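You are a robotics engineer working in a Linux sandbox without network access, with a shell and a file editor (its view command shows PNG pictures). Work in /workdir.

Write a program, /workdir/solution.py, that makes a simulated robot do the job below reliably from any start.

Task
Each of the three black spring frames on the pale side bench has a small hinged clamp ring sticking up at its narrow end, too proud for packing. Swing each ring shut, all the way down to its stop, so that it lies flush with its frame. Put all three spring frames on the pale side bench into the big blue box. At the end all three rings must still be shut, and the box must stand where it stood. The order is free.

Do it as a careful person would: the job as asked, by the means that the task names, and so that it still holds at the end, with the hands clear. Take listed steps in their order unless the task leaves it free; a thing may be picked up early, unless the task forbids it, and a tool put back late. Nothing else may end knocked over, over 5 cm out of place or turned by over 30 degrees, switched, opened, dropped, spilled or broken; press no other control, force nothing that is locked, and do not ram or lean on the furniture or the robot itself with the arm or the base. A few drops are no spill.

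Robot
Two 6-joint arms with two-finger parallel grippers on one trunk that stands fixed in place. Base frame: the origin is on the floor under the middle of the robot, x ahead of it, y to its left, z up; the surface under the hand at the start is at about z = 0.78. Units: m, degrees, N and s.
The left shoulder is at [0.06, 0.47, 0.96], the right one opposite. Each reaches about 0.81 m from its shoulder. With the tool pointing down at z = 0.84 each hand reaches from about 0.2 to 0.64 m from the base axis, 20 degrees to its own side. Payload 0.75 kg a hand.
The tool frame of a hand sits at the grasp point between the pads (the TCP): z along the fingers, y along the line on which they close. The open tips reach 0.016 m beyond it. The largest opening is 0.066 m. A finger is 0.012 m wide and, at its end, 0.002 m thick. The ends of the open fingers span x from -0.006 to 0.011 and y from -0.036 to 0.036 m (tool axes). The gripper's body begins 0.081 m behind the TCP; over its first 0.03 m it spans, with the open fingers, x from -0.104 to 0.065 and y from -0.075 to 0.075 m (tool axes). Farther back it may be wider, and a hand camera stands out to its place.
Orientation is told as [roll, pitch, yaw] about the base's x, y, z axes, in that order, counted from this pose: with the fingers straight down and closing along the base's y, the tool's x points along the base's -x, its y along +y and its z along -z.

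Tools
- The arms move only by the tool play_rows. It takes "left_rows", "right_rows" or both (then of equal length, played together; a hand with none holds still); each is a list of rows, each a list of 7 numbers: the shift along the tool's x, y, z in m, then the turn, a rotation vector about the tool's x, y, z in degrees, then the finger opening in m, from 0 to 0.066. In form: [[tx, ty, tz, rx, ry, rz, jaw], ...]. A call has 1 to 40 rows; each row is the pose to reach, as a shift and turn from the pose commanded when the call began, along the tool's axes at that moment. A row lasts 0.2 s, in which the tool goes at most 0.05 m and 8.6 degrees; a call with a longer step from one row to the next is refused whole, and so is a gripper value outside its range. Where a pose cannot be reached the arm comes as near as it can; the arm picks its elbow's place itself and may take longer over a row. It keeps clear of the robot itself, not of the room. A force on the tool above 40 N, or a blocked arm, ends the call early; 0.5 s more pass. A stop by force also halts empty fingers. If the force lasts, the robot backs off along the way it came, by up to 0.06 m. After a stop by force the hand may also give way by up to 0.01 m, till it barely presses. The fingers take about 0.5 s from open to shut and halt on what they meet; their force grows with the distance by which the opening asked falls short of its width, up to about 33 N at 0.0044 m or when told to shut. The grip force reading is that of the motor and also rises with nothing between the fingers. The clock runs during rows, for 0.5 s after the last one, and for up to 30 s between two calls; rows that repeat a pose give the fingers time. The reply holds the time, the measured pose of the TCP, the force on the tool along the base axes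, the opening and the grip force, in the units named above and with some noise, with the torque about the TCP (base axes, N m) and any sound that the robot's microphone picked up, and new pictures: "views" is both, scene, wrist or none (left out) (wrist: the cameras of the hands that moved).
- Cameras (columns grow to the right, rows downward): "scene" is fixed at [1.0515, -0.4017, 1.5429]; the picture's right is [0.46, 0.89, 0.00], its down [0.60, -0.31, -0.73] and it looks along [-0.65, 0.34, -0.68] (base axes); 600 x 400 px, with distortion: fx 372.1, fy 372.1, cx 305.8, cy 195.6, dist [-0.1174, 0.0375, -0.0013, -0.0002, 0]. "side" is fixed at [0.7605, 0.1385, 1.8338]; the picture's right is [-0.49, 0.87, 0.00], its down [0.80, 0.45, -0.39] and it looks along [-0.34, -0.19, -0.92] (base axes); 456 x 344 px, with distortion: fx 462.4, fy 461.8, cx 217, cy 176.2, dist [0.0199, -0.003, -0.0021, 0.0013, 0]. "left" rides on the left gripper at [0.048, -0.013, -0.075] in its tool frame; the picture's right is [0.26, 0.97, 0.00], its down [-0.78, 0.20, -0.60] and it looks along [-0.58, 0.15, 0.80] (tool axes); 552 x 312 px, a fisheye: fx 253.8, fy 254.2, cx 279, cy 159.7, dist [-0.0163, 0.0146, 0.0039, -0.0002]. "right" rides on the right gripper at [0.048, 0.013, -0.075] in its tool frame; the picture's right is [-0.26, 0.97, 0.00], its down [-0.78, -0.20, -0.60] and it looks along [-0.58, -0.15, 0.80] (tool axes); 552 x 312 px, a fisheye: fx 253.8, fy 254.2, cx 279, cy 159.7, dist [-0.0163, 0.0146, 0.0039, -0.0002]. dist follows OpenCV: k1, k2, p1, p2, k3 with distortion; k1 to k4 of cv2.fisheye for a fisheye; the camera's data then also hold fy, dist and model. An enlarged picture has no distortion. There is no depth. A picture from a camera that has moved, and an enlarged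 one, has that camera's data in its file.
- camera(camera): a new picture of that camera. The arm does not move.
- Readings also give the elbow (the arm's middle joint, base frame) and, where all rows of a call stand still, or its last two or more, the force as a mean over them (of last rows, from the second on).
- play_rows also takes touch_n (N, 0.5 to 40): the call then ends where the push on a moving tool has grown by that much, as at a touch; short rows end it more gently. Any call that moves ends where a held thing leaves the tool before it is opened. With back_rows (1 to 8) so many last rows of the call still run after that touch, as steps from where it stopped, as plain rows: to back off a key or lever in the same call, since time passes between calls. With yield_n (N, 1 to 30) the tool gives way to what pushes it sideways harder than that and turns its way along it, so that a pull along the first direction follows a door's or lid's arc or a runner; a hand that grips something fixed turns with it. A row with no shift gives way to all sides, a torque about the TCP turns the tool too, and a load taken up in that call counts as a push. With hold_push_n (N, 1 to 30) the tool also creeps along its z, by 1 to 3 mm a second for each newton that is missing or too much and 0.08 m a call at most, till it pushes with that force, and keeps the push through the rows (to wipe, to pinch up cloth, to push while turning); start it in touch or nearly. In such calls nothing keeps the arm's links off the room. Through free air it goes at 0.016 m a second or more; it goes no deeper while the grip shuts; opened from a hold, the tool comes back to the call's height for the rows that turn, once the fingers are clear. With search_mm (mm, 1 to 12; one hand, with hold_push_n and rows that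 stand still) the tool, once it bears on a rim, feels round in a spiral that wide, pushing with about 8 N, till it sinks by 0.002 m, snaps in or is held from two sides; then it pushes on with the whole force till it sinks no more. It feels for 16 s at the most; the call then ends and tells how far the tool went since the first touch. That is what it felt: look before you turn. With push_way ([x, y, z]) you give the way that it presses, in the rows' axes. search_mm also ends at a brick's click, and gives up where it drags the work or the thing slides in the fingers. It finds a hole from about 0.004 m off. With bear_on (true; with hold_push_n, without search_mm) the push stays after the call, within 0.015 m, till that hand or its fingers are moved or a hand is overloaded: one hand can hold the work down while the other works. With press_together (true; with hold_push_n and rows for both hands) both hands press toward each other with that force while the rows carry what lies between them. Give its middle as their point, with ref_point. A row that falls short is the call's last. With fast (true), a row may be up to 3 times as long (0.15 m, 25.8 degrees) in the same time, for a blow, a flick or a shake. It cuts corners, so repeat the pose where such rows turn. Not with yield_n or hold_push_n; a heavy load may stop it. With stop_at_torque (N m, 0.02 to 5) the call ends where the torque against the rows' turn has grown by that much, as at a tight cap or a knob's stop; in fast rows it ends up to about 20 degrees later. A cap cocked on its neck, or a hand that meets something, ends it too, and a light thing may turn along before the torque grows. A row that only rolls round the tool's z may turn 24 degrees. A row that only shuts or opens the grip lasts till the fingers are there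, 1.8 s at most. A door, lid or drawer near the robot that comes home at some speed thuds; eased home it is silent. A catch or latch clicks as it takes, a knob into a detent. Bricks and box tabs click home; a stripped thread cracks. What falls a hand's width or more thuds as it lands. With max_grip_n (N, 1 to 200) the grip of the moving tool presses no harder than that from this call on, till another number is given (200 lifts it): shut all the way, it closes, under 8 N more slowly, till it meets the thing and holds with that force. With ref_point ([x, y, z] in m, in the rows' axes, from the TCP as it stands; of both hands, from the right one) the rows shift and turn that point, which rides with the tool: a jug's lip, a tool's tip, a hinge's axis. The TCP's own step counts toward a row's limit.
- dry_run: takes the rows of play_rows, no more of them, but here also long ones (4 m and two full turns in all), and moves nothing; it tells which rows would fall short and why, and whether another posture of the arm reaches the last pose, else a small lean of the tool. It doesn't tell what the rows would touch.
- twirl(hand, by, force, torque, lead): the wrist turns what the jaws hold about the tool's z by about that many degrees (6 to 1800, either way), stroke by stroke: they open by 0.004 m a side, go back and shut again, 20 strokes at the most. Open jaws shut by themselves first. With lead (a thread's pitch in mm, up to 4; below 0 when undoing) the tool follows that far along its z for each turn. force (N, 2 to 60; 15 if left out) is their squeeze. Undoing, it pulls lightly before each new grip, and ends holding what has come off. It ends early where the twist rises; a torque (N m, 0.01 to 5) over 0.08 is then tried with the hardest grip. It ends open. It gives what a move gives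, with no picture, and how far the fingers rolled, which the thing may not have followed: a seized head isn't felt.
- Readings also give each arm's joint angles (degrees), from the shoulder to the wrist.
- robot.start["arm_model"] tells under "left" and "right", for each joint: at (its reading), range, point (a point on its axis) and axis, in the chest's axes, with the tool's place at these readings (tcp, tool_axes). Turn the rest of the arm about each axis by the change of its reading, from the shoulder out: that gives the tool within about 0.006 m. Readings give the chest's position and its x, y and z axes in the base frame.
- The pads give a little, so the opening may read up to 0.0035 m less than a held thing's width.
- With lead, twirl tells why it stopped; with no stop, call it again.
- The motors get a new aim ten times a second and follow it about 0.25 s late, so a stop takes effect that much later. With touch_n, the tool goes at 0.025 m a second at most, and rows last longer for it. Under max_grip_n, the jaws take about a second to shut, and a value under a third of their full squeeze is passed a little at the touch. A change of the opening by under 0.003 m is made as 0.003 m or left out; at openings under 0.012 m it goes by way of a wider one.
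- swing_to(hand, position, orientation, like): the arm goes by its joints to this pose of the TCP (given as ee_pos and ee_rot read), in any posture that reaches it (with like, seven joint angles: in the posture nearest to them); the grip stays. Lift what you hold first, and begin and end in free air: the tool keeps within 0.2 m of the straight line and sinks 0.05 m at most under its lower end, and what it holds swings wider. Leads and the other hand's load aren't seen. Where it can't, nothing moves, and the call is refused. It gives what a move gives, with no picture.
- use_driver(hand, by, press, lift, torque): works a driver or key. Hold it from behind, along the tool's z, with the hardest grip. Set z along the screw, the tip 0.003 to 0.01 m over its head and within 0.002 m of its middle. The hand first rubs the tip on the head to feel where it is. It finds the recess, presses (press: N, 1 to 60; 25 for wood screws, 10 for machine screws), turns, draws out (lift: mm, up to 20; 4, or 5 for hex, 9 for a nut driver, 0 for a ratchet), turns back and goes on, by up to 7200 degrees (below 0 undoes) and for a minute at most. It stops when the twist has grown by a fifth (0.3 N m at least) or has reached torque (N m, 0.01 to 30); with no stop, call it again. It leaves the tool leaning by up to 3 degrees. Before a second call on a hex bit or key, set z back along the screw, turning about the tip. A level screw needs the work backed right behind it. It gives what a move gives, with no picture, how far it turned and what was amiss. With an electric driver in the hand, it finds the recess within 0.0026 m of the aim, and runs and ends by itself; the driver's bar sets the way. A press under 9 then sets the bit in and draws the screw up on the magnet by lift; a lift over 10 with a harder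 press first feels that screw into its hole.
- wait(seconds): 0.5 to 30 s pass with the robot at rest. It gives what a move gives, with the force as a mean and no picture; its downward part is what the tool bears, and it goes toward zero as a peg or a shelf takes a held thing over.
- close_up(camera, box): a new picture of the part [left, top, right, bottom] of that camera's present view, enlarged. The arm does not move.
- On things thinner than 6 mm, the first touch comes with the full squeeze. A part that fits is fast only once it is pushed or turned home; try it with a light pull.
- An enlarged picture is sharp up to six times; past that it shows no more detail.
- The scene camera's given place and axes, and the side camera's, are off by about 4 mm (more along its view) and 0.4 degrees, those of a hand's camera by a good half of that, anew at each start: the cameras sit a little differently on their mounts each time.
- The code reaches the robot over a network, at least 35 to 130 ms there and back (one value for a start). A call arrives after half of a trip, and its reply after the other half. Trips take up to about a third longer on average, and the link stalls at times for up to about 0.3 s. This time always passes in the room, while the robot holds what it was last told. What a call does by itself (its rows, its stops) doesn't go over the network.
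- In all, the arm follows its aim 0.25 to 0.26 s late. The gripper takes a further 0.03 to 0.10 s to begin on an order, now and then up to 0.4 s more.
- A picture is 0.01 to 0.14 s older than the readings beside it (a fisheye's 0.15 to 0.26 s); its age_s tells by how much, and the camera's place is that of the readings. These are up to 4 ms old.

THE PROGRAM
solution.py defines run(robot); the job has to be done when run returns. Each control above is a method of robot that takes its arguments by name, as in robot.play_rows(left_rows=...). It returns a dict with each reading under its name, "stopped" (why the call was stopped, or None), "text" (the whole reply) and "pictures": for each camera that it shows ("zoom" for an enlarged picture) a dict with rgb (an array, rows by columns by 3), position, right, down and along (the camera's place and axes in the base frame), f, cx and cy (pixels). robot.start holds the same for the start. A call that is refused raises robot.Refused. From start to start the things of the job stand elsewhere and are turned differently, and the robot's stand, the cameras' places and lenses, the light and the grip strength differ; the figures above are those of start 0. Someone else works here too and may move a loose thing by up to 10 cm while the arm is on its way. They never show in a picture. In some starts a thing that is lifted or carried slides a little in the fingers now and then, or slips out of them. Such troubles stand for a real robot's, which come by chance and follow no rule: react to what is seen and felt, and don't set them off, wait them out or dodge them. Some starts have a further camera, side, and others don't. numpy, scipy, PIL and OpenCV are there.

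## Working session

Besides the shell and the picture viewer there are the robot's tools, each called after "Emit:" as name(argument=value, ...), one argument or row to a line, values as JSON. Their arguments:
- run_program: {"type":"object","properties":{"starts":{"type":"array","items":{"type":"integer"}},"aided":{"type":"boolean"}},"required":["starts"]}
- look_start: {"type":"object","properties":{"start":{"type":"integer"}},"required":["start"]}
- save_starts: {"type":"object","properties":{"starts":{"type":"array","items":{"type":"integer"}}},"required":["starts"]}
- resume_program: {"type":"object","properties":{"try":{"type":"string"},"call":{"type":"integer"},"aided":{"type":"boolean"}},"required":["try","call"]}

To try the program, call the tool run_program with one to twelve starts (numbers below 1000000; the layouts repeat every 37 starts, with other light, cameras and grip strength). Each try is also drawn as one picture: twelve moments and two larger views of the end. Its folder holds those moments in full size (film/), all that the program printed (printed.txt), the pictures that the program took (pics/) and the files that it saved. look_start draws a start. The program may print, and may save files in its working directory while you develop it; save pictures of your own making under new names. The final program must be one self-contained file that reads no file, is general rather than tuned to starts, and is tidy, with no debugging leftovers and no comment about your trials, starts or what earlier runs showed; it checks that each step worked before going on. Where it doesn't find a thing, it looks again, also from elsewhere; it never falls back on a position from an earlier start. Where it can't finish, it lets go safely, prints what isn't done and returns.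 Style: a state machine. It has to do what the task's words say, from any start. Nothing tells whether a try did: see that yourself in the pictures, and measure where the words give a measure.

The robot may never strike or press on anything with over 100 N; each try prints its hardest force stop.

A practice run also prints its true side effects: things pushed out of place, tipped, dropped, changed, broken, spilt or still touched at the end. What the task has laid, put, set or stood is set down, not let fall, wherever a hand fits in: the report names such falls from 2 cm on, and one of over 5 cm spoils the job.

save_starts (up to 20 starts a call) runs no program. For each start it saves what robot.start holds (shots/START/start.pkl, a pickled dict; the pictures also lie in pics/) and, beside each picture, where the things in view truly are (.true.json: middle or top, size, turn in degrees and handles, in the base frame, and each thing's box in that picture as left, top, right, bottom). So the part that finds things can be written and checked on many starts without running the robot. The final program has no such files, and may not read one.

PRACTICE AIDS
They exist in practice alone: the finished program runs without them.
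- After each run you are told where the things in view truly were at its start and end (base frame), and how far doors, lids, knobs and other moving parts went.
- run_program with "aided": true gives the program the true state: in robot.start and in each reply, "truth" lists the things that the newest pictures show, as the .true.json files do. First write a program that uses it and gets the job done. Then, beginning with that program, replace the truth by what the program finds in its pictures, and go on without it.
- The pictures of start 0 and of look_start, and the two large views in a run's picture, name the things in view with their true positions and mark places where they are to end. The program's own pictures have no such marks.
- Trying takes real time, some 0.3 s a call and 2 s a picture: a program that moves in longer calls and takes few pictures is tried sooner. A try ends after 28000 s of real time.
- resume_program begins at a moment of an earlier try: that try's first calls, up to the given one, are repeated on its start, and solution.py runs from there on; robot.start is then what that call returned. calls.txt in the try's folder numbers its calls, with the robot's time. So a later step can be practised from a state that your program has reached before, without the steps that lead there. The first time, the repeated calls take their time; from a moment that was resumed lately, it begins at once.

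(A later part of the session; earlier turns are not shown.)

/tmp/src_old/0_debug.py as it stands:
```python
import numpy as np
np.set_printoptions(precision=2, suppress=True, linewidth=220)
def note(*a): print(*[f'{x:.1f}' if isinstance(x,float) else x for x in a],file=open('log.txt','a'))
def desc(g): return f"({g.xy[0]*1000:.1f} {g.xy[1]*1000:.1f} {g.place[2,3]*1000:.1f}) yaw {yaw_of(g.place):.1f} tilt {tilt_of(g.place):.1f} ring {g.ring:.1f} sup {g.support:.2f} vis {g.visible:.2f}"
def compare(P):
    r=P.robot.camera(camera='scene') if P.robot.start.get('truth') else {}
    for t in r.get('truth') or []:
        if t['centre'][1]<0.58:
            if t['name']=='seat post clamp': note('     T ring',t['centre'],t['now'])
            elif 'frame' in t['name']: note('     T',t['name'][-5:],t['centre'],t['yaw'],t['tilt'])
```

```bash
cd /workdir && cat src/h_job.py
```

```text
# ---------------------------------------------------------------- the job

FRAME_COUNT = 3
MOST_SETBACKS, MOST_TASKS, MOST_PRESSES = 10, 40, 6
SHUT, NEARLY_SHUT = 4.0, 12.0
HELD_WIDTHS, RAILS_WIDTH = (0.03, 0.064), 0.053
BENCH_LOW, BENCH_HIGH = np.array([0.18, -0.62]), np.array([0.7, 0.6])
LOOKOUTS = [(0.33, 0.36), (0.33, -0.36), (0.33, 0.12), (0.33, -0.12),
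            (0.5, 0.42), (0.5, -0.42), (0.24, 0.0), (0.26, 0.46), (0.26, -0.46)]


class Setback(Exception):
    """A step did not work; the state machine backs off and chooses anew."""


@dataclass
class Task:
    frame: Frame
    arm: Arm
    stance: np.ndarray = None       # the tool in the frame's axes
    target: np.ndarray = None       # where the frame is to stand; None to shut its ring
    into_box: bool = False


class Packer:
    """The state machine. Each state is a method that returns the next one."""

    def __init__(self, robot):
        self.robot, self.rng, self.survey = robot, np.random.default_rng(0), Survey()
        self.arms = [Arm(robot, name, self.survey) for name in ("left", "right")]
        self.box, self.watched, self.frames = None, None, []
        self.ground = np.zeros((0, 2))      # points that are known to be bench
        self.task, self.tasks, self.setbacks = None, 0, 0

    @property
    def boxed(self):
        return [frame for frame in self.frames if frame.boxed]

    # -- moving

    def room(self, arm, without=None, low=JOINT_LOW):
        width = np.max(np.abs(self.ground[:, 1]) + 0.09, initial=0.6)
        return Room(arm, self.box.place, [frame for frame in self.frames if frame is not without], width, low)

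    def rooms(self, without=None, low=JOINT_LOW):
        return [self.room(arm, without, low) for arm in self.arms]

    def way(self, arm, start, goal):
        room = self.room(arm, None if arm.held is None else self.task.frame)
        path = find_way(room, start, goal, arm.held)
        if path is None:
            raise Setback("no free way")
        note("  way", arm.name, len(path), "rows, clear", room.clearance(path, arm.held).min() / MM, "elbow", path[:, 2].min())
        return path

    def drive(self, arm, path):
        if not arm.follow(path) or arm.miss(path[-1]) > 0.03:
            raise Setback("the arm was stopped on its way")

    def go(self, arm, joints):
        """Goes to these joints round all that is known, with the other arm at rest."""
        for other in self.arms:
            if other is not arm:
                self.park(other)
        self.drive(arm, self.way(arm, arm.joints, joints))

    def park(self, arm):
        if span(arm.joints, arm.rest) > 0.04:
            self.drive(arm, self.way(arm, arm.joints, arm.rest))

    def glide(self, arm, tools, step, tolerance=None):
        """Goes straight through these poses; with a tolerance, works off the rest in free air."""
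        path = arm.line(tools, step)
        self.drive(arm, path)
        if tolerance:
            arm.settle(path[-1], tolerance)

    def arrival(self, height):
        """The held frame's pose so high over its target, tilted if it has slid and the hand lacks room."""
        arm, target = self.task.arm, self.task.target
        slid = rotation_vector(target[:3, :3] @ (self.task.stance @ arm.held)[:3, :3] @ target[:3, :3].T) * (1, 1, 0)
        shares = np.linspace(0, 1, 6)
        places = np.array([nudged(target, np.r_[0, 0, 0, share * slid]) for share in shares])
        ease = self.room(arm, self.task.frame, STRETCHED_LOW).ease(places @ inverse(arm.held))
        return raised(places[np.argmax(np.minimum(ease, ENOUGH / 2) - shares * MM)], height)

    def way_to_target(self):
        arm = self.task.arm
        return self.way(arm, arm.joints, arm.setting(self.arrival(HOVER), most=arm.setting(self.arrival(0))[1] - 0.6))

    def sink(self, height):
        """Lowers the held frame to this height over its target; tells whether it went freely."""
        arm = self.task.arm
        joints = arm.setting(self.arrival(height), least=arm.joints[1] + 0.2)
        free = arm.follow(np.linspace(arm.joints, joints, int(arm.miss(joints) / 0.005) + 3)[1:])
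        if free and height > 0 and arm.miss(joints) < 8 * MM:
            arm.learn(joints)
        return free

    # -- looking

    def fixed_view(self, camera):
        return View(self.robot.camera(camera=camera)["pictures"][camera])

    def view_of(self, arm, aim, distance, near=None, marks=np.zeros((0, 3)), side=np.zeros(3), unlike=None):
        """A picture of a point, from the fitting posture nearest to the given joints; None if there is none."""
        postures = viewpoints(self.room(arm), arm.mount, aim, distance, marks, side)
        if unlike is not None:
            postures = postures[np.abs(postures[:, 5] - unlike[5]) > 70]
        if not len(postures):
            return None
        self.go(arm, postures[np.argmin(span(arm.joints if near is None else near, postures))])
        return arm.look()

    def inspect(self, arm, frame, near=None):
        """Measures a frame and its ring from near by, and from elsewhere if that fails.
        From the wide end a shut ring looks much like a half open one, so a lowered ring is seen from the other."""
        for distance, unlike in ((0.23, False), (0.3, True)):
            view = self.view_of(arm, apply(frame.place, MIDDLE), distance, near, apply(frame.place, OUTLINE[:, :3]),
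                                frame.place[:3, 1] * (frame.ring < 60), arm.joints if unlike else None)
            if view is None:
                continue
            sighting = sight_frame(view, frame.place, frame.ring)
            if sighting := self.recognise(view, frame, sighting, sighting.certain):
                frame.ring = sighting.ring
                frame.shut &= frame.ring < SHUT or frame.presses >= MOST_PRESSES
                return
        raise Setback("the frame is not where it was")

    def glance(self, arm, frame):
        """Measures where a frame stands from where the hand is; tells whether it was seen."""
        view = arm.look()
        sighting = fit_frame(view, frame.place, frame.ring, KNOWN_RING_FIT)
        return bool(self.recognise(view, frame, sighting, sighting.sure))

    def recognise(self, view, frame, sighting, trusted):
        """Updates a frame from a trusted sighting at its last place, or else from a search round there."""
        note("  sight", desc(sighting), "| was", desc(Sighting(frame.place, frame.ring)))
        middle = frame.place[:2, 3]
        for sighting in [sighting] if trusted else sight_frames(view, middle - 0.13, middle + 0.13, 2, frame.z):
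            if self.frame_at(sighting) in (None, frame) and frame.seen(view, sighting):
                note("   taken", desc(sighting), "surprise", self.survey.surprise, self.survey.state[view.index] * ([1] * 6 + [1000] * 3 + [1] * 3))
                return sighting
        return None

    def frame_at(self, sighting):
        """The known frame that this must be, since no other would find room so near it."""
        near = [frame for frame in self.frames if gap(frame.place, sighting.place)[0] < 0.09]
        return min(near, key=lambda frame: gap(frame.place, sighting.place)[0], default=None)

    def measure_box(self, view):
        sighting = sight_box(view, self.box.place)
        note("  box", desc(sighting), "| was", desc(Sighting(self.box.place, 0)), sighting.spread is not None and np.sqrt(np.diag(sighting.spread)) * np.repeat([1000, 1], 3))
        firm = sighting.support > 0.6 and np.all(np.diag(sighting.spread) < np.repeat([4 * MM, 1.0], 3) ** 2)
        return firm and self.box.seen(view, sighting)

    def box_shift(self):
        """How the box has moved since it was last watched by the fixed camera; None if it hasn't."""
        camera, place = self.watched
        view = self.fixed_view(camera)
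        sighting = sight_box(view, place, STANDING_FIT[:6])
        if sighting.support < 0.4 and (guess := search_box(view)) is not None:
            turned = 180 * (abs(wrap(yaw_of(guess) - yaw_of(place))) > 90)
            sighting = sight_box(view, guess @ upright(0, 0, turned, 0), STANDING_FIT[:6])
        note("  box watch", desc(sighting), "| was", desc(Sighting(place, 0)))
        shift = upright(*sighting.place[:2, 3], yaw_of(sighting.place)) @ inverse(upright(*place[:2, 3], yaw_of(place)))
        corners = apply(place, np.c_[CORNERS * BOX_OUTER, np.zeros(5)])
        moved = sighting.support > 0.4 and np.linalg.norm(apply(shift, corners) - corners, axis=1).max() > 0.015
        return shift if moved else None

    def holds(self, arm):
        return arm.jaw < OPEN and HELD_WIDTHS[0] < arm.read("gripper_width") < HELD_WIDTHS[1]

    def measure_hold(self):
        """Checks that the frame is in the hand, finds how it sits there, and tells where it is."""
        arm = self.task.arm
        if not self.holds(arm):
            raise Setback("nothing in the hand")
        view = arm.look()
        for pivoted in (0, 15, -15, 30, -30, 45, -45):
            guess = arm.tool @ pose(rotation=turn("y", pivoted)) @ arm.held
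            sighting = fit_frame(view, guess, self.task.frame.ring, KNOWN_RING_FIT)
            note("  hold", pivoted, desc(sighting), "in hand", change_between(inverse(self.task.stance), inverse(arm.tool) @ sighting.place) * np.repeat([1000, 1], 3), arm.read("gripper_width") / MM)
            if sighting.sure:
                arm.held = inverse(arm.tool) @ sighting.place
                break
        return arm.tool @ arm.held

    # -- states: getting to know the bench

    def find_box(self):
        for arm in self.arms:
            arm.swing(arm.rest)
        for camera in ("scene", "side", "left", "right"):
            if camera in self.robot.start["pictures"]:
                view = self.fixed_view(camera)
                guess = search_box(view)
                if guess is not None and (sighting := sight_box(view, guess, STANDING_FIT[:6])).support > 0.4:
                    self.box, self.watched = Thing(self.survey, sighting.place, ROUGH), (camera, sighting.place)
                    return self.find_frames
        raise Setback("the box is not in sight")

    def find_frames(self):
        """Looks the bench over, spot by spot, till all frames are known."""
        last_seen = [self.task.arm.tool[:2, 3]] if self.task else []
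        self.task = None
        for spot in np.array(last_seen + LOOKOUTS):
            if len(self.frames) >= FRAME_COUNT:
                break
            arm = self.arms[int(spot[1] < 0)]
            view = self.view_of(arm, np.r_[spot, BENCH_Z], 0.42, np.r_[arm.side * -15, arm.rest[1:]])
            low, high = np.maximum(BENCH_LOW, spot - 0.3), np.minimum(BENCH_HIGH, spot + 0.3)
            for sighting in sight_frames(view, low, high, FRAME_COUNT) if view else ():
                note("  found", desc(sighting))
                if frame := self.frame_at(sighting):
                    frame.seen(view, sighting)
                elif len(self.frames) < FRAME_COUNT and (frame := Frame(self.survey, sighting.place)).seen(view, sighting):
                    self.frames.append(frame)
        if len(self.boxed) == len(self.frames) < FRAME_COUNT:
            raise Setback("a frame is not to be found")
        return self.choose if len(self.ground) else self.calibrate

    def calibrate(self):
        """Each hand sees a frame with its wrist turned several ways, and then the box."""
        for arm in self.arms:
            frame = min(self.frames, key=lambda frame: abs(frame.place[1, 3] - 0.25 * arm.side))
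            self.task = Task(frame, arm)
            for forearm, wrist in ((30, -110), (0, 0), (-30, 110)):
                self.inspect(arm, frame, np.r_[arm.joints[:3], forearm, arm.joints[4], wrist])
            for distance in (0.55, 0.42):
                view = self.view_of(arm, apply(self.box.place, (0, 0, 0.1)), distance, np.r_[arm.joints[:3], 0, 80, 0])
                if view:
                    self.measure_box(view)
        self.ground = apply(self.box.place, np.c_[CORNERS * BOX_BASE, np.zeros(5)])[:, :2]
        return self.choose

    # -- states: choosing

    def choose(self):
        self.task, self.tasks = None, self.tasks + 1
        waiting = [frame for frame in self.frames if not frame.boxed]
        if not waiting and len(self.frames) < FRAME_COUNT:
            return self.find_frames
        if not waiting or self.tasks > MOST_TASKS:
            return self.finish
        self.ground = np.vstack([self.ground, *(apply(frame.place, OUTLINE[:4, :3])[:, :2] for frame in waiting)])
        open_rings = [frame for frame in waiting if not frame.shut]
        self.task = self.plan_ring(open_rings) if open_rings else self.plan_packing(waiting)
        if self.task is None:
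            raise Setback("no frame can be reached")
        note("TASK", self.task.arm.name, desc(Sighting(self.task.frame.place, self.task.frame.ring)), "tilt", tilt_of(self.task.stance[:3, :3] @ TOOL_DOWN), None if self.task.target is None else desc(Sighting(self.task.target, 0)), self.task.into_box)
        return self.approach

    def plan_ring(self, frames):
        ease = np.array([ring_ease(self.rooms(frame), frame.place, frame.ring) for frame in frames])
        distance = [[gap(frame.place, arm.tool)[0] for arm in self.arms] for frame in frames]
        k, hand, stance = where_best(ease - 0.004 * np.array(distance)[..., None])
        note("ring ease", ease.max(axis=2).ravel() / MM)
        if ease[k, hand, stance] > ENOUGH / 2:
            return Task(frames[k], self.arms[hand], over_ring(RING_STANCES[stance], RING_UP, RING_HOVER))
        return self.plan_shift(frames, lambda frame, places: best_of(ring_ease(self.rooms(frame), places, frame.ring)))

    def plan_packing(self, frames):
        later = FRAME_COUNT - 1 - len(self.boxed)
        places, worth = box_places(self.rooms(low=STRETCHED_LOW), self.box.place, self.boxed, later, self.rng)
        if worth.max(initial=-1.0) <= LEAST:
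            return None
        fitting = worth >= min(worth.max() - 0.1 * abs(worth.max()), 9 * MM)
        ease = np.array([lifting_ease(self.rooms(frame), frame.place) for frame in frames])
        direct = np.where(fitting & (ease[:, None] > ENOUGH), worth + 0.1 * ease[:, None] + 3 * MM * FIRMNESS, -1.0)
        note("packing", len(places), worth.max() / MM, direct.max() / MM, fitting.sum(axis=0).ravel())
        if direct.max() > LEAST:
            k, place, hand, hold = where_best(direct)
            return Task(frames[k], self.arms[hand], GRASPS[hold], places[place], True)
        return self.plan_shift(frames, lambda frame, spots: best_of(
            np.where(fitting.any(axis=0), lifting_ease(self.rooms(frame), spots), -1.0)))

    def plan_shift(self, frames, suitability):
        """A move on the bench that brings one of these frames where the next step suits it."""
        best, task = 0.0, None
        for frame in frames:
            others = [other for other in self.frames if other is not frame]
            places = bench_places(self.ground, self.box.place, others, frame.place, self.rng)
            suits = suitability(frame, places)
            places, suits = places[suits > 0], suits[suits > 0]
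            ease = np.minimum(lifting_ease(self.rooms(frame), places), lifting_ease(self.rooms(frame), frame.place))
            way = np.linalg.norm(places[:, :2, 3] - frame.place[:2, 3], axis=1)
            worth = ease * FIRMNESS * (suits / (1 + 2 * way))[:, None, None]
            if worth.max(initial=0.0) > best:
                place, hand, hold = where_best(worth)
                best, task = worth.max(), Task(frame, self.arms[hand], GRASPS[hold], places[place])
        return task

    # -- states: working on a frame

    def approach(self):
        """Sees the frame from near by, and again from just above it."""
        frame, arm = self.task.frame, self.task.arm
        hover = self.task.stance if self.task.target is None else raised(self.task.stance, 1.5 * HOVER)
        planned = frame.place
        self.inspect(arm, frame, arm.linkage.solve(frame.place @ hover))
        if gap(planned, frame.place)[0] > 0.012 or self.task.into_box and not frame.shut:
            return self.choose
        joints = arm.linkage.solve(frame.place @ hover)
        self.go(arm, joints)
        arm.learn(joints)
        if not self.glance(arm, frame):
            self.inspect(arm, frame)
            self.go(arm, arm.linkage.solve(frame.place @ hover))
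        if gap(planned, frame.place)[0] > 0.015:
            return self.choose
        if self.task.target is not None:
            return self.take
        return self.swing_ring if frame.ring > NEARLY_SHUT else self.seat_ring

    def stroke(self, angles, extra_depth):
        """Leads the shut fingertips along the ring's edge at these angles, pressing on it.
        Tells how high over the shut ring they came to rest."""
        frame, arm, stance = self.task.frame, self.task.arm, self.task.stance[:3, :3]
        planned = frame.place
        arm.grip(0.0)
        self.glide(arm, [planned @ over_ring(stance, angles[0], 0.008)], 0.008, 2 * MM)
        if not self.glance(arm, frame) or gap(planned, frame.place)[0] > 5 * MM:
            raise Setback("the frame has been moved")
        depth = max(4 * MM, 0.025 * arm.reach(arm.joints) - 1.5 * MM) + extra_depth      # a stretched arm is softer
        arm.follow(arm.line(frame.place @ over_ring(stance, angles, -depth), 0.004))
        tip = apply(inverse(frame.place) @ arm.tool, FINGERTIP) - PIVOT - RING_EDGE
        note("  pressed", angles[0], tip / MM, "depth", depth / MM, arm.read("contact_force"))
        self.glide(arm, [raised(arm.tool, 0.045)], 0.012)
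        arm.grip(OPEN)
        self.survey.loosen(frame.index, ROUGH)
        frame.ring, frame.presses = 0.0, frame.presses + 1
        frame.shut = frame.presses >= MOST_PRESSES
        return tip[2]

    def swing_ring(self):
        """Drags the ring round by its top; the push from above keeps the light frame from sliding."""
        self.stroke(np.linspace(min(self.task.frame.ring, RING_UP), 0, 16), 0.0)
        return self.choose

    def seat_ring(self):
        """Presses the lowered ring straight down, and feels whether it stops flush with the frame."""
        height = self.stroke([0.0], 1 * MM)
        self.task.frame.shut |= -5 * MM < height < 4 * MM
        return self.choose

    def take(self):
        frame, arm, stance = self.task.frame, self.task.arm, self.task.stance
        planned = frame.place
        self.glide(arm, [raised(planned @ stance, 0.024)], 0.008, 2 * MM)
        self.glide(arm, [planned @ stance], 0.006)
        self.survey.loosen(frame.index, ROUGH / 5)
        if not self.glance(arm, frame) or gap(arm.tool, frame.place @ stance)[0] > 6 * MM:
            raise Setback("the fingers did not get round the frame")
        note("  at grasp", (inverse(frame.place) @ arm.tool)[:3, 3] / MM)
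        arm.grip(0.0)
        for _ in range(2):
            if arm.read("gripper_width") > RAILS_WIDTH:     # the pads sit on the hinge's discs
                note("  on the discs", arm.read("gripper_width") / MM)
                arm.grip(OPEN)
                self.glide(arm, [pose(-3 * MM * frame.place[:3, 1]) @ arm.tool], 0.003)
                arm.grip(0.0)
        if not self.holds(arm) or arm.read("gripper_width") > RAILS_WIDTH:
            raise Setback("the fingers did not get hold of the rails")
        arm.held = inverse(stance)
        self.glide(arm, [raised(arm.tool, HOVER)], 0.01)
        self.measure_hold()
        return self.carry if self.task.into_box else self.lower

    def carry(self):
        """Takes the frame as far as it stays higher than the box's rim, and checks hold and box there."""
        arm, path = self.task.arm, self.way_to_target()
        lowest = apply(arm.linkage.tool(path) @ arm.held, LOAD[:, :3])[..., 2].min(axis=1)
        gate = np.flatnonzero(lowest > BENCH_Z + BOX_RIM + 0.015).max(initial=0)
        self.drive(arm, path[:gate + 1])
        arm.learn(path[gate])
        self.measure_hold()
        if (shift := self.box_shift()) is None:
            return self.lower
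        self.watched = self.watched[0], shift @ self.watched[1]
        for thing in (self.box, *self.boxed):
            thing.moved_to(shift @ thing.place)
        raise Setback("the box has been moved")

    def lower(self):
        arm, path = self.task.arm, self.way_to_target()
        self.drive(arm, path)
        arm.learn(path[-1])
        self.measure_hold()
        self.sink(0.012)
        return self.set_down

    def set_down(self):
        arm, target = self.task.arm, self.task.target
        for depth in (0.005, 0.012):
            self.sink(-depth)
            place = self.measure_hold()
            note("  down", change_between(target, place) * np.repeat([1000, 1], 3), arm.read("contact_force"))
            if place[2, 3] < target[2, 3] + 3 * MM and tilt_of(place) < 3:
                break
        if place[2, 3] > target[2, 3] + (0.03 if self.task.into_box else 0.012):
            raise Setback("the frame does not come down")
        return self.release

    def release(self):
        frame, arm, target = self.task.frame, self.task.arm, self.task.target
        place = arm.tool @ arm.held
        arm.grip(OPEN)
        arm.held = None
        frame.moved_to(upright(*place[:2, 3], yaw_of(place), target[2, 3]))
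        if self.task.into_box:
            self.count_in(frame)
        self.glance(arm, frame)
        clear = arm.line([raised(arm.tool, HOVER)], 0.01)
        self.drive(arm, np.vstack([clear, self.way(arm, clear[-1], arm.rest)]) if self.task.into_box else clear)
        return self.choose

    def count_in(self, frame):
        for other in self.boxed:
            other.bare &= gap(other.place, raised(frame.place, -STACK))[0] > 0.05
        frame.boxed, frame.bare = True, frame.z < BENCH_Z + STACK

    # -- states: after a setback, and at the end

    def recover(self):
        """A held frame goes back where it came from; else the hand backs off and the frame is sought anew."""
        self.setbacks += 1
        if self.setbacks > MOST_SETBACKS:
            return self.finish
        if self.task is None:
            return self.find_frames if self.box else self.find_box
        frame, arm = self.task.frame, self.task.arm
        if arm.held is not None and self.holds(arm):
            self.task.target, self.task.into_box = frame.place, False
            if gap(arm.tool @ arm.held, frame.place)[0] > HOVER:
                return self.lower
            if arm.joints[1] > arm.lifting_shoulder - 6:
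                arm.lifting_shoulder -= 5
            return self.set_down
        if arm.held is not None:
            fell_at = arm.tool @ arm.held
            if np.all(np.abs(apply(inverse(self.box.place) @ fell_at, MIDDLE)[:2]) < BOX_INNER):
                frame.moved_to(upright(*fell_at[:2, 3], yaw_of(fell_at), BENCH_Z + BOX_FLOOR))
                frame.boxed = True
        if frame in self.frames and not frame.boxed:
            self.frames.remove(frame)
        self.back_off(arm)
        return self.find_frames

    def back_off(self, arm):
        arm.grip(OPEN)
        arm.held = None
        if arm.tool[2, 3] < BENCH_Z + 0.16:
            arm.follow(arm.line([raised(arm.tool, 0.035)], 0.012))

    def finish(self):
        """Lets go of whatever is still held as low as it gets, parks the arms and tells what is not done."""
        for arm in self.arms:
            with suppress(Setback, self.robot.Refused):
                if arm.held is not None:
                    height = (arm.tool @ arm.held)[2, 3] - BENCH_Z
                    for _ in range(int(height / 0.015) + 1):
                        path = arm.line([raised(arm.tool, -0.015)], 0.005)
                        if not arm.follow(path) or arm.miss(path[-1]) > 0.009:
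                            break
                if arm.jaw < OPEN:
                    self.back_off(arm)
                if self.box:
                    self.park(arm)
        shut = sum(frame.shut and frame.ring < SHUT for frame in self.frames)
        undone = [f"{FRAME_COUNT - count} {what}" for count, what in
                  ((shut, "ring(s) not seen shut"), (len(self.boxed), "frame(s) not in the box")) if count < FRAME_COUNT]
        if self.box and self.box_shift() is not None:
            undone.append("the box is out of place")
        print("Not done: " + "; ".join(undone) if undone else "Done: all rings are shut and all frames are in the box.")
        return None


def run(robot):
    packer = Packer(robot)
    state = packer.find_box
    while state:
        note("STATE", state.__name__, max(arm.reading["t"] for arm in packer.arms), clock())
        try:
            state = state()
        except (Setback, robot.Refused) as setback:
            print("Setback:", setback)
            note("SETBACK", setback)
            state = None if state == packer.finish else packer.recover
```

```bash
cd /workdir && cat src/0_debug.py src/a_geom.py src/b_vision.py
```

```text
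import numpy as np, time as _t
np.set_printoptions(precision=2, suppress=True, linewidth=220)
_T0=_t.time()
def note(*a): print(*[f'{x:.1f}' if isinstance(x,float) else x for x in a],file=open('log.txt','a'))
def clock(): return f"wall {_t.time()-_T0:.0f} cpu {_t.process_time():.0f} at {_t.strftime('%H:%M:%S')}"
def desc(g): return f"({g.xy[0]*1000:.1f} {g.xy[1]*1000:.1f} {g.place[2,3]*1000:.1f}) yaw {yaw_of(g.place):.1f} tilt {tilt_of(g.place):.1f} ring {g.ring:.1f} sup {g.support:.2f} vis {g.visible:.2f}"
_N=[0]
def true_things(r):
    out=''
    for t in r.get('truth') or []:
        if t['centre'][1]<0.58:
            c=' '.join(f'{1000*v:.0f}' for v in t['centre'])
            if t['name']=='seat post clamp': out+=f" ring {t['now']}|"
            elif 'frame' in t['name']: out+=f" {t['name'][-3:]} {c} y{t['yaw']:.0f} t{t['tilt']}|"
    if out==_N[0]: return 'same'
    _N[0]=out
    return out
import itertools
from contextlib import suppress
from dataclasses import dataclass, field
from functools import cached_property

import cv2
import numpy as np
from scipy.interpolate import PchipInterpolator
from scipy.linalg import block_diag
from scipy.ndimage import map_coordinates
from scipy.spatial import ConvexHull, cKDTree
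from scipy.spatial.transform import Rotation

MM = 0.001
BENCH_Z = 0.78
TOOL_DOWN = np.diag([-1.0, 1.0, -1.0])


# ---------------------------------------------------------------- poses

def pose(position=(0, 0, 0), rotation=np.eye(3)):
    """A 4 x 4 pose, or an array of them."""
    matrix = np.zeros((*np.broadcast_shapes(np.shape(position)[:-1], rotation.shape[:-2]), 4, 4))
    matrix[..., :3, :3], matrix[..., :3, 3], matrix[..., 3, 3] = rotation, position, 1
    return matrix


def about(axis, radians):
    """The rotation about axis 0, 1 or 2 for one angle or an array of them."""
    i, j = (axis + 1) % 3, (axis + 2) % 3
    matrix = np.zeros((*np.shape(radians), 3, 3))
    matrix[..., axis, axis] = 1
    matrix[..., i, i] = matrix[..., j, j] = np.cos(radians)
    matrix[..., j, i], matrix[..., i, j] = np.sin(radians), -np.sin(radians)
    return matrix


def turn(axes, degrees):
    return Rotation.from_euler(axes, degrees, degrees=True).as_matrix()


def upright(x, y, yaw, z=BENCH_Z):
    return pose(np.stack(np.broadcast_arrays(x, y, z), axis=-1), about(2, np.radians(yaw)))


def inverse(matrix):
    return np.linalg.inv(matrix)


def apply(matrix, points):
    """Points carried by one pose, or by each of an array of poses."""
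    origin = matrix[:3, 3] if matrix.ndim == 2 else matrix[..., None, :3, 3]
    return np.asarray(points) @ np.swapaxes(matrix[..., :3, :3], -1, -2) + origin


def raised(matrix, height):
    return pose((0, 0, height)) @ matrix


def rotation_vector(rotation):
    return Rotation.from_matrix(rotation).as_rotvec(degrees=True)


def from_vector(degrees):
    return Rotation.from_rotvec(degrees, degrees=True).as_matrix()


def yaw_of(matrix):
    return np.degrees(np.arctan2(matrix[..., 1, 0] - matrix[..., 0, 1], matrix[..., 0, 0] + matrix[..., 1, 1]))


def tilt_of(matrix):
    return np.degrees(np.arccos(np.clip(matrix[..., 2, 2], -1, 1)))


def wrap(degrees):
    return (degrees + 180) % 360 - 180


def gap(a, b):
    """Distance and angle between two poses."""
    return (np.linalg.norm(a[:3, 3] - b[:3, 3]),
            np.linalg.norm(rotation_vector(a[:3, :3].T @ b[:3, :3])))


def blend(a, b, share):
    change = rotation_vector(a[:3, :3].T @ b[:3, :3])
    return pose(a[:3, 3] + share * (b[:3, 3] - a[:3, 3]), a[:3, :3] @ from_vector(share * change))


def polyline(corners, spacing):
    corners = np.asarray(corners, float)
    return np.vstack([np.linspace(a, b, int(np.linalg.norm(b - a) / spacing) + 2)
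                      for a, b in zip(corners, corners[1:])])


# ---------------------------------------------------------------- the spring frame
# Its own axes: x along the hinge, y toward the narrow end, z up from its feet.
# The shape is a union of small spheres, rows of (x, y, z, radius).

PIVOT = np.array([0.0, 14.0, 74.0]) * MM
RING_UP = 85.0
SPRINGS = np.array([[33.1, 59.3], [-33.1, 59.3], [55.1, -59.1], [-55.1, -59.1]]) * MM
SPRING_PHASES = (141, 316, 90, 267)
COIL_TURNS = (0, 0.5, 0.75, 1, 1.25, 1.5, 2, 2.5, 3, 3.25, 3.5, 3.75, 4, 4.5)
COIL_RADII = (5.9, 5.9, 8.0, 13.5, 17.7, 19.6, 21.1, 21.4, 20.9, 19.4, 15.6, 8.9, 5.9, 5.7)
COIL_HEIGHTS = (1.0, 1.0, 1.0, 2.8, 6.0, 11.0, 22.6, 34.9, 46.6, 51.8, 55.4, 57.1, 56.5, 55.6)
RAIL = np.array([[47.0, -62.0, 64.1], [23.6, -38.7, 67.7], [22.6, -13.8, 70.8],
                 [22.8, 32.5, 70.4], [25.8, 58.2, 61.6]])


def spheres(centres, radius):
    return np.c_[centres, np.full(len(centres), radius)] * MM


def circle(radius, start=0, end=360, spacing=1.5):
    angles = np.radians(np.arange(start, end, np.degrees(spacing / radius)))
    return radius * np.c_[np.cos(angles), np.sin(angles)]


def body_shape():
    parts = []
    turns = np.linspace(0, COIL_TURNS[-1], 300)
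    radii = PchipInterpolator(COIL_TURNS, COIL_RADII)(turns)
    heights = PchipInterpolator(COIL_TURNS, COIL_HEIGHTS)(turns)
    for (x, y), phase in zip(SPRINGS / MM, SPRING_PHASES):
        angles = 2 * np.pi * turns + np.radians(phase)
        parts.append(spheres(np.c_[x + radii * np.cos(angles), y + radii * np.sin(angles), heights], 2))
        for radius, z in ((8.0, 64.1), (4.0, 65.5), (4.5, 60.0)):
            cap = circle(radius) + (x, y)
            parts.append(spheres(np.c_[cap, np.full(len(cap), z)], 2))
    across = np.linspace(-1, 1, 70)
    parts.append(spheres(np.c_[47 * across, 10.9 * across ** 2 - 66, np.full(70, 59.6)], 2))
    parts.append(spheres(polyline([(-29, 64.2, 60.6), (29, 64.2, 60.6)], 1.5), 2))
    parts.append(spheres(polyline([(-38, 14, 74), (38, 14, 74)], 2), 4))
    for side in (-1, 1):
        parts.append(spheres(polyline(RAIL * (side, 1, 1), 1.5), 2.8))
        for x in (21.5, 23.9):
            parts.append(spheres(polyline([(side * x, -5, 70.7), (side * x, 29, 70.5)], 2), 4))
        for x, radius in ((14.5, 11.8), (17.5, 11.8), (20.5, 11.8), (23.5, 11.8), (26.5, 11.8),
                          (28.5, 9.5), (31, 5.3), (33.5, 5.3), (36, 5.3), (39.2, 1.9)):
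            disc = circle(radius, spacing=2) + PIVOT[1:] / MM
            parts.append(spheres(np.c_[np.full(len(disc), side * x), disc], 2))
    return np.vstack(parts)


def ring_shape():
    """The shut ring, counted from the pivot."""
    band = circle(13.9, -55, 235, 1.2) + (0, 21.6)
    lugs = polyline([(9.3, -8), (9.3, 10)], 1.5)
    outline = np.vstack([band, lugs, lugs * (-1, 1)])
    return np.vstack([spheres(np.c_[outline, np.full(len(outline), z)], 1)
                      for z in np.linspace(-9.3, 9.3, 13)])


BODY, RING = body_shape(), ring_shape()
RADII = np.r_[BODY[:, 3], RING[:, 3]]
RADIUS_GROUPS = [np.flatnonzero(RADII == radius) for radius in np.unique(RADII)]


def frame_points(ring_angle):
    return np.vstack([BODY[:, :3], RING[:, :3] @ turn("x", ring_angle).T + PIVOT])


# ---------------------------------------------------------------- pictures

class View:
    """One picture with its camera."""

    def __init__(self, picture):
        self.rgb = np.asarray(picture["rgb"])
        self.size = np.array(self.rgb.shape[1::-1])
        self.pose = pose(picture["position"], np.c_[picture["right"], picture["down"], picture["along"]])
        self.focal = np.array([picture["f"], picture.get("fy", picture["f"])])
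        self.centre = np.array([picture["cx"], picture["cy"]])
        self.fisheye = picture.get("model") == "fisheye"
        self.dist = picture.get("dist", np.zeros(5))

    def project(self, points):
        """Pixels of these points, and the pixels per metre at each."""
        local = (np.atleast_2d(points) - self.pose[:3, 3]) @ self.pose[:3, :3]
        distance = np.linalg.norm(local, axis=1)
        if self.fisheye:
            off_axis = np.hypot(local[:, 0], local[:, 1]) + 1e-12
            angle = np.arctan2(off_axis, local[:, 2])
            bent = angle * np.polyval([*self.dist[3::-1], 1], np.minimum(angle, 1.6) ** 2)
            flat = local[:, :2] * (bent / off_axis)[:, None]
            scale = self.focal[0] / distance
        else:
            depth = np.maximum(local[:, 2], 1e-3)
            x, y = local[:, 0] / depth, local[:, 1] / depth
            k1, k2, p1, p2, k3 = self.dist
            r2 = np.minimum(x * x + y * y, 2.0)
            gain = 1 + r2 * (k1 + r2 * (k2 + r2 * k3))
            flat = np.c_[x * gain + 2 * p1 * x * y + p2 * (r2 + 2 * x * x),
                         y * gain + p1 * (r2 + 2 * y * y) + 2 * p2 * x * y]
            scale = self.focal[0] * np.sqrt(distance / depth) / depth
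        return flat * self.focal + self.centre, scale

    def shows(self, pixels, border=0):
        return np.all((pixels >= border) & (pixels <= self.size - 1 - border), axis=1)

    def sample(self, image, pixels, outside=0.0):
        values = np.full(len(pixels), outside, np.float32)
        seen = self.shows(pixels)
        columns, rows = np.round(pixels[seen]).astype(int).T
        values[seen] = image[rows, columns]
        return values

    @cached_property
    def brightness(self):
        return cv2.GaussianBlur(self.rgb.max(axis=2).astype(np.float32), (0, 0), 0.6)

    def darkness(self, width):
        """How much darker than its surroundings each thin thing is (0 to 1), and where that tells."""
        width = int(np.clip(width, 7, 121)) | 1
        kernel = cv2.getStructuringElement(cv2.MORPH_ELLIPSE, (width, width))
        ground = cv2.morphologyEx(self.brightness, cv2.MORPH_CLOSE, kernel)
        lit = ground > 0.45 * np.percentile(ground, 85)
        return np.clip((1 - self.brightness / (ground + 1)) / 0.6, 0, 1) * lit, lit

    @cached_property
    def edges(self):
        """Sub-pixel outline points of dark things, with normals toward the bright side."""
        window = np.ones((7, 7), np.uint8)
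        high, low = cv2.dilate(self.brightness, window), cv2.erode(self.brightness, window)
        level = self.brightness - (high + low) / 2
        strong = (low < 0.6 * high) & (high - low > 0.2 * np.percentile(self.brightness, 85))
        return crossings(level, strong, self.brightness)

    @cached_property
    def blueness(self):
        """Excess of blue over green with the colour cast taken out, and that as a share of both."""
        _, green, blue = cv2.split(cv2.GaussianBlur(self.rgb.astype(np.float32), (0, 0), 0.8))
        pale = green >= np.percentile(green, 90)
        green *= np.clip(np.median(blue[pale] / (green[pale] + 1)), 0.8, 1.12)
        return blue - green, (blue - green) / (blue + green + 16)

    @cached_property
    def blue_edges(self):
        """Sub-pixel outline points of blue things, with normals toward the blue side."""
        excess, share = self.blueness
        window = np.ones((7, 7), np.uint8)
        level = excess - (cv2.dilate(excess, window) + cv2.erode(excess, window)) / 2
        return crossings(level, (cv2.dilate(share, window) > 0.11) & (cv2.erode(share, window) < 0.06), excess)


def crossings(level, allowed, image):
    """Where level changes sign, and the direction in which image rises there."""
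    slope = np.dstack([cv2.Sobel(image, cv2.CV_32F, 1, 0), cv2.Sobel(image, cv2.CV_32F, 0, 1)])
    points, normals = [], []
    for step, here, there in (((0, 1), level[:-1, :-1], level[1:, :-1]),
                              ((1, 0), level[:-1, :-1], level[:-1, 1:])):
        rows, columns = np.nonzero((here * there < 0) & allowed[:-1, :-1])
        share = here[rows, columns] / (here[rows, columns] - there[rows, columns])
        points.append(np.c_[columns, rows] + share[:, None] * step)
        normals.append(slope[rows, columns] + slope[rows + step[1], columns + step[0]])
    normals = np.vstack(normals)
    return np.vstack(points), normals / (np.linalg.norm(normals, axis=1, keepdims=True) + 1e-9)


MIDDLE = np.array([0, 0, 0.05])


def nudged(place, change):
    """A thing's pose shifted by change[:3] and turned by change[3:6] about its middle."""
    centre = apply(place, MIDDLE)
    rotation = from_vector(change[3:6])
    return pose(centre + change[:3] - rotation @ centre, rotation) @ place


def change_between(a, b):
    return np.r_[apply(b, MIDDLE) - apply(a, MIDDLE), rotation_vector(b[:3, :3] @ a[:3, :3].T)]


def fitting_step(slopes, error, gate, change, freedom):
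    """A robust Gauss-Newton step, and the covariance that the picture leaves of the pose."""
    weighted = slopes / (1 + (2 * error / gate) ** 2)
    firmness = weighted @ slopes.T
    step = np.linalg.solve(firmness / gate ** 2 + np.diag(freedom ** -2.0),
                           weighted @ error / gate ** 2 + change / freedom ** 2)
    vague = np.diag(np.repeat([0.3, 60], 3) ** -2.0)
    return step, np.linalg.inv(firmness[:6, :6] * min(1, 100 / (len(error) + 1)) + vague)


# ---------------------------------------------------------------- finding frames

FREE_FIT = np.array([0.03, 0.03, 0.03, 6, 6, 10, 20])
KNOWN_RING_FIT = np.array([0.03, 0.03, 0.03, 6, 6, 10, 0.1])
STANDING_FIT = np.array([0.03, 0.03, 0.002, 0.3, 0.3, 10, 20])
PROBES = BODY[np.unique(np.round(BODY[:, :3] / 0.008), axis=0, return_index=True)[1], :3]


@dataclass
class Sighting:
    place: np.ndarray
    ring: float
    support: float = 0.0    # share of the visible outline that lies on an edge of the picture
    visible: float = 0.0    # share of the outline that can be seen at all
    spread: np.ndarray = None

    @property
    def xy(self):
        return apply(self.place, PIVOT * (0, 0, 1))[:2]

    @property
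    def sure(self):
        """Good enough for a frame that is expected there, and may be half hidden by the fingers."""
        return self.support > 0.5 and self.visible > 0.25

    @property
    def certain(self):
        return self.support > 0.7 and self.visible > 0.45


def search_frames(view, low, high, count, floor=BENCH_Z):
    """The likeliest poses of standing frames whose middles lie between two corners."""
    pitch, rim, layer = 0.003, 36, 0.008
    xs, ys = (np.arange(a - rim * pitch, b + rim * pitch, pitch) for a, b in zip(low, high))
    grid = np.stack(np.meshgrid(xs, ys, indexing="ij"), axis=-1).reshape(-1, 2)
    nearest = np.clip(view.pose[:2, 3], low, high)
    dark, _ = view.darkness(0.04 * view.project([*nearest, floor + 0.07])[1][0])
    layers = []
    for z in np.arange(0, 0.092, layer):
        pixels, _ = view.project(np.c_[grid, np.full(len(grid), floor + z)])
        plan = view.sample(dark, pixels).reshape(len(xs), len(ys))
        layers.append(cv2.GaussianBlur(plan, (0, 0), 0.9) - 0.9 * cv2.GaussianBlur(plan, (0, 0), 6))
    shape = np.array([len(xs), len(ys)]) - 2 * rim
    best, best_yaw = np.full(shape, -1.0, np.float32), np.zeros(shape)
    for yaw in range(0, 360, 5):
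        cells = np.round(PROBES @ turn("z", yaw).T / (pitch, pitch, layer)).astype(int) + (rim, rim, 0)
        score = np.zeros(shape, np.float32)
        for i, j, k in cells:
            score += layers[k][i:i + shape[0], j:j + shape[1]]
        best_yaw[score > best] = yaw
        best = np.maximum(best, score)
    found = []
    for _ in range(count):
        i, j = np.unravel_index(np.argmax(best), shape)
        if best[i, j] < 0.04 * len(PROBES):
            break
        found.append(upright(xs[i + rim], ys[j + rim], best_yaw[i, j], floor))
        best[max(i - 8, 0):i + 9, max(j - 8, 0):j + 9] = -1
    return found


def nearest_spheres(pixels, radii, points):
    """For each point its distance from the frame's outline and the sphere that forms it there."""
    distance, index = np.full(len(points), np.inf), np.zeros(len(points), int)
    for group in RADIUS_GROUPS:
        reach, member = cKDTree(pixels[group]).query(points)
        reach -= radii[group[member]]
        closer = reach < distance
        distance[closer], index[closer] = reach[closer], group[member[closer]]
    return distance, index


def silhouette(view, place, ring, part=slice(None)):
    pixels, scale = view.project(apply(place, frame_points(ring)[part]))
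    mask = np.zeros(view.rgb.shape[:2], np.uint8)
    seen = view.shows(pixels, -20)
    for (u, v), radius in zip(np.round(pixels[seen] * 16), (scale * RADII[part])[seen] * 16):
        cv2.circle(mask, (int(u), int(v)), int(radius), 1, -1, cv2.LINE_8, 4)
    return mask


def fit_frame(view, place, ring, freedom=FREE_FIT, gates=(8, 8, 6, 6, 5, 4, 4, 3, 3, 2, 2, 1.5, 1.5, 1.2)):
    """Moves the model till its outline lies on the picture's edges."""
    def model(change, index=slice(None)):
        local = frame_points(ring + change[6])[index]
        pixels, scale = view.project(apply(nudged(place, change), local))
        return pixels, scale * RADII[index]

    change, steps = np.zeros(7), np.diag([1e-4] * 3 + [0.05] * 4)
    pixels, _ = model(change)
    per_mm = view.project(apply(place, MIDDLE))[1][0] * MM
    points, normals = view.edges
    near = cKDTree(pixels[::5]).query(points)[0] < 20 * per_mm
    thin = max(1, near.sum() // 2000)
    points, normals = points[near][::thin], normals[near][::thin]
    if len(points) < 60:
        return Sighting(place, ring)
    for gate in gates:
        gate = max(gate * per_mm, 1.2)
        pixels, radii = model(change)
        error, index = nearest_spheres(pixels, radii, points)
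        outward = points - pixels[index]
        facing = np.sum(outward * normals, axis=1) > 0.5 * np.linalg.norm(outward, axis=1)
        used = facing & (np.abs(error) < gate)
        error, index, targets = error[used], index[used], points[used]
        slopes = []
        for step in steps:
            pixels, radii = model(change + step, index)
            slopes.append((np.linalg.norm(targets - pixels, axis=1) - radii - error) / step.sum())
        step, spread = fitting_step(np.array(slopes), error, gate, change, freedom)
        change -= 1.3 * step
    place, ring = nudged(place, change), ring + change[6]
    return Sighting(place, ring, *judge(view, place, ring), spread)


def judge(view, place, ring):
    mask = silhouette(view, place, ring).astype(np.float32)
    soft = cv2.GaussianBlur(mask, (0, 0), 0.7)
    outline, inward = crossings(soft - 0.5, np.ones(mask.shape, bool), soft)
    pixels, scale = view.project(apply(place, PROBES))
    _, lit = view.darkness(0.04 * scale.mean())
    clear = view.sample(cv2.erode(lit.astype(np.uint8), np.ones((5, 5))), outline) > 0
    points, normals = view.edges
    if clear.sum() < 60 or not len(points):
        return 0.0, 0.0
    distance, index = cKDTree(points).query(outline[clear])
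    met = (distance < max(1.3, 0.8 * MM * scale.mean())) & (np.sum(normals[index] * inward[clear], axis=1) < -0.5)
    return met.mean(), clear.mean() * view.shows(pixels).mean()


def ring_angle(view, place):
    """The ring's angle that best explains the dark pixels round the hinge."""
    dark, lit = view.darkness(0.05 * view.project(apply(place, PIVOT))[1][0])
    evidence = (dark - 0.5) * lit * (1 - silhouette(view, place, 0, slice(len(BODY))))
    angles = np.arange(-4, 105, 6.0)
    scores = [np.sum(evidence * silhouette(view, place, angle, slice(len(BODY), None))) for angle in angles]
    return angles[np.argmax(scores)]


def sight_frame(view, guess, ring):
    """Pose and ring angle of a frame that is within a centimetre or so of the guess."""
    rough = fit_frame(view, guess, ring)
    if rough.support < 0.35:
        return rough
    return fit_frame(view, rough.place, ring_angle(view, rough.place), FREE_FIT, (3, 2, 2, 1.5, 1.5, 1.2, 1, 1))


def sight_frames(view, low, high, count, floor=BENCH_Z):
    """All frames that this picture shows between two corners, the surest first."""
    def vacant(place):
        return all(spacing(other.place, place) > -0.025 for other in found)

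    found = []
    for guess in search_frames(view, low, high, 3 * count + 1, floor):
        if len(found) < count and vacant(guess):
            sighting = sight_frame(view, guess, RING_UP)
            if sighting.certain and vacant(sighting.place):
                found.append(sighting)
    return found
```

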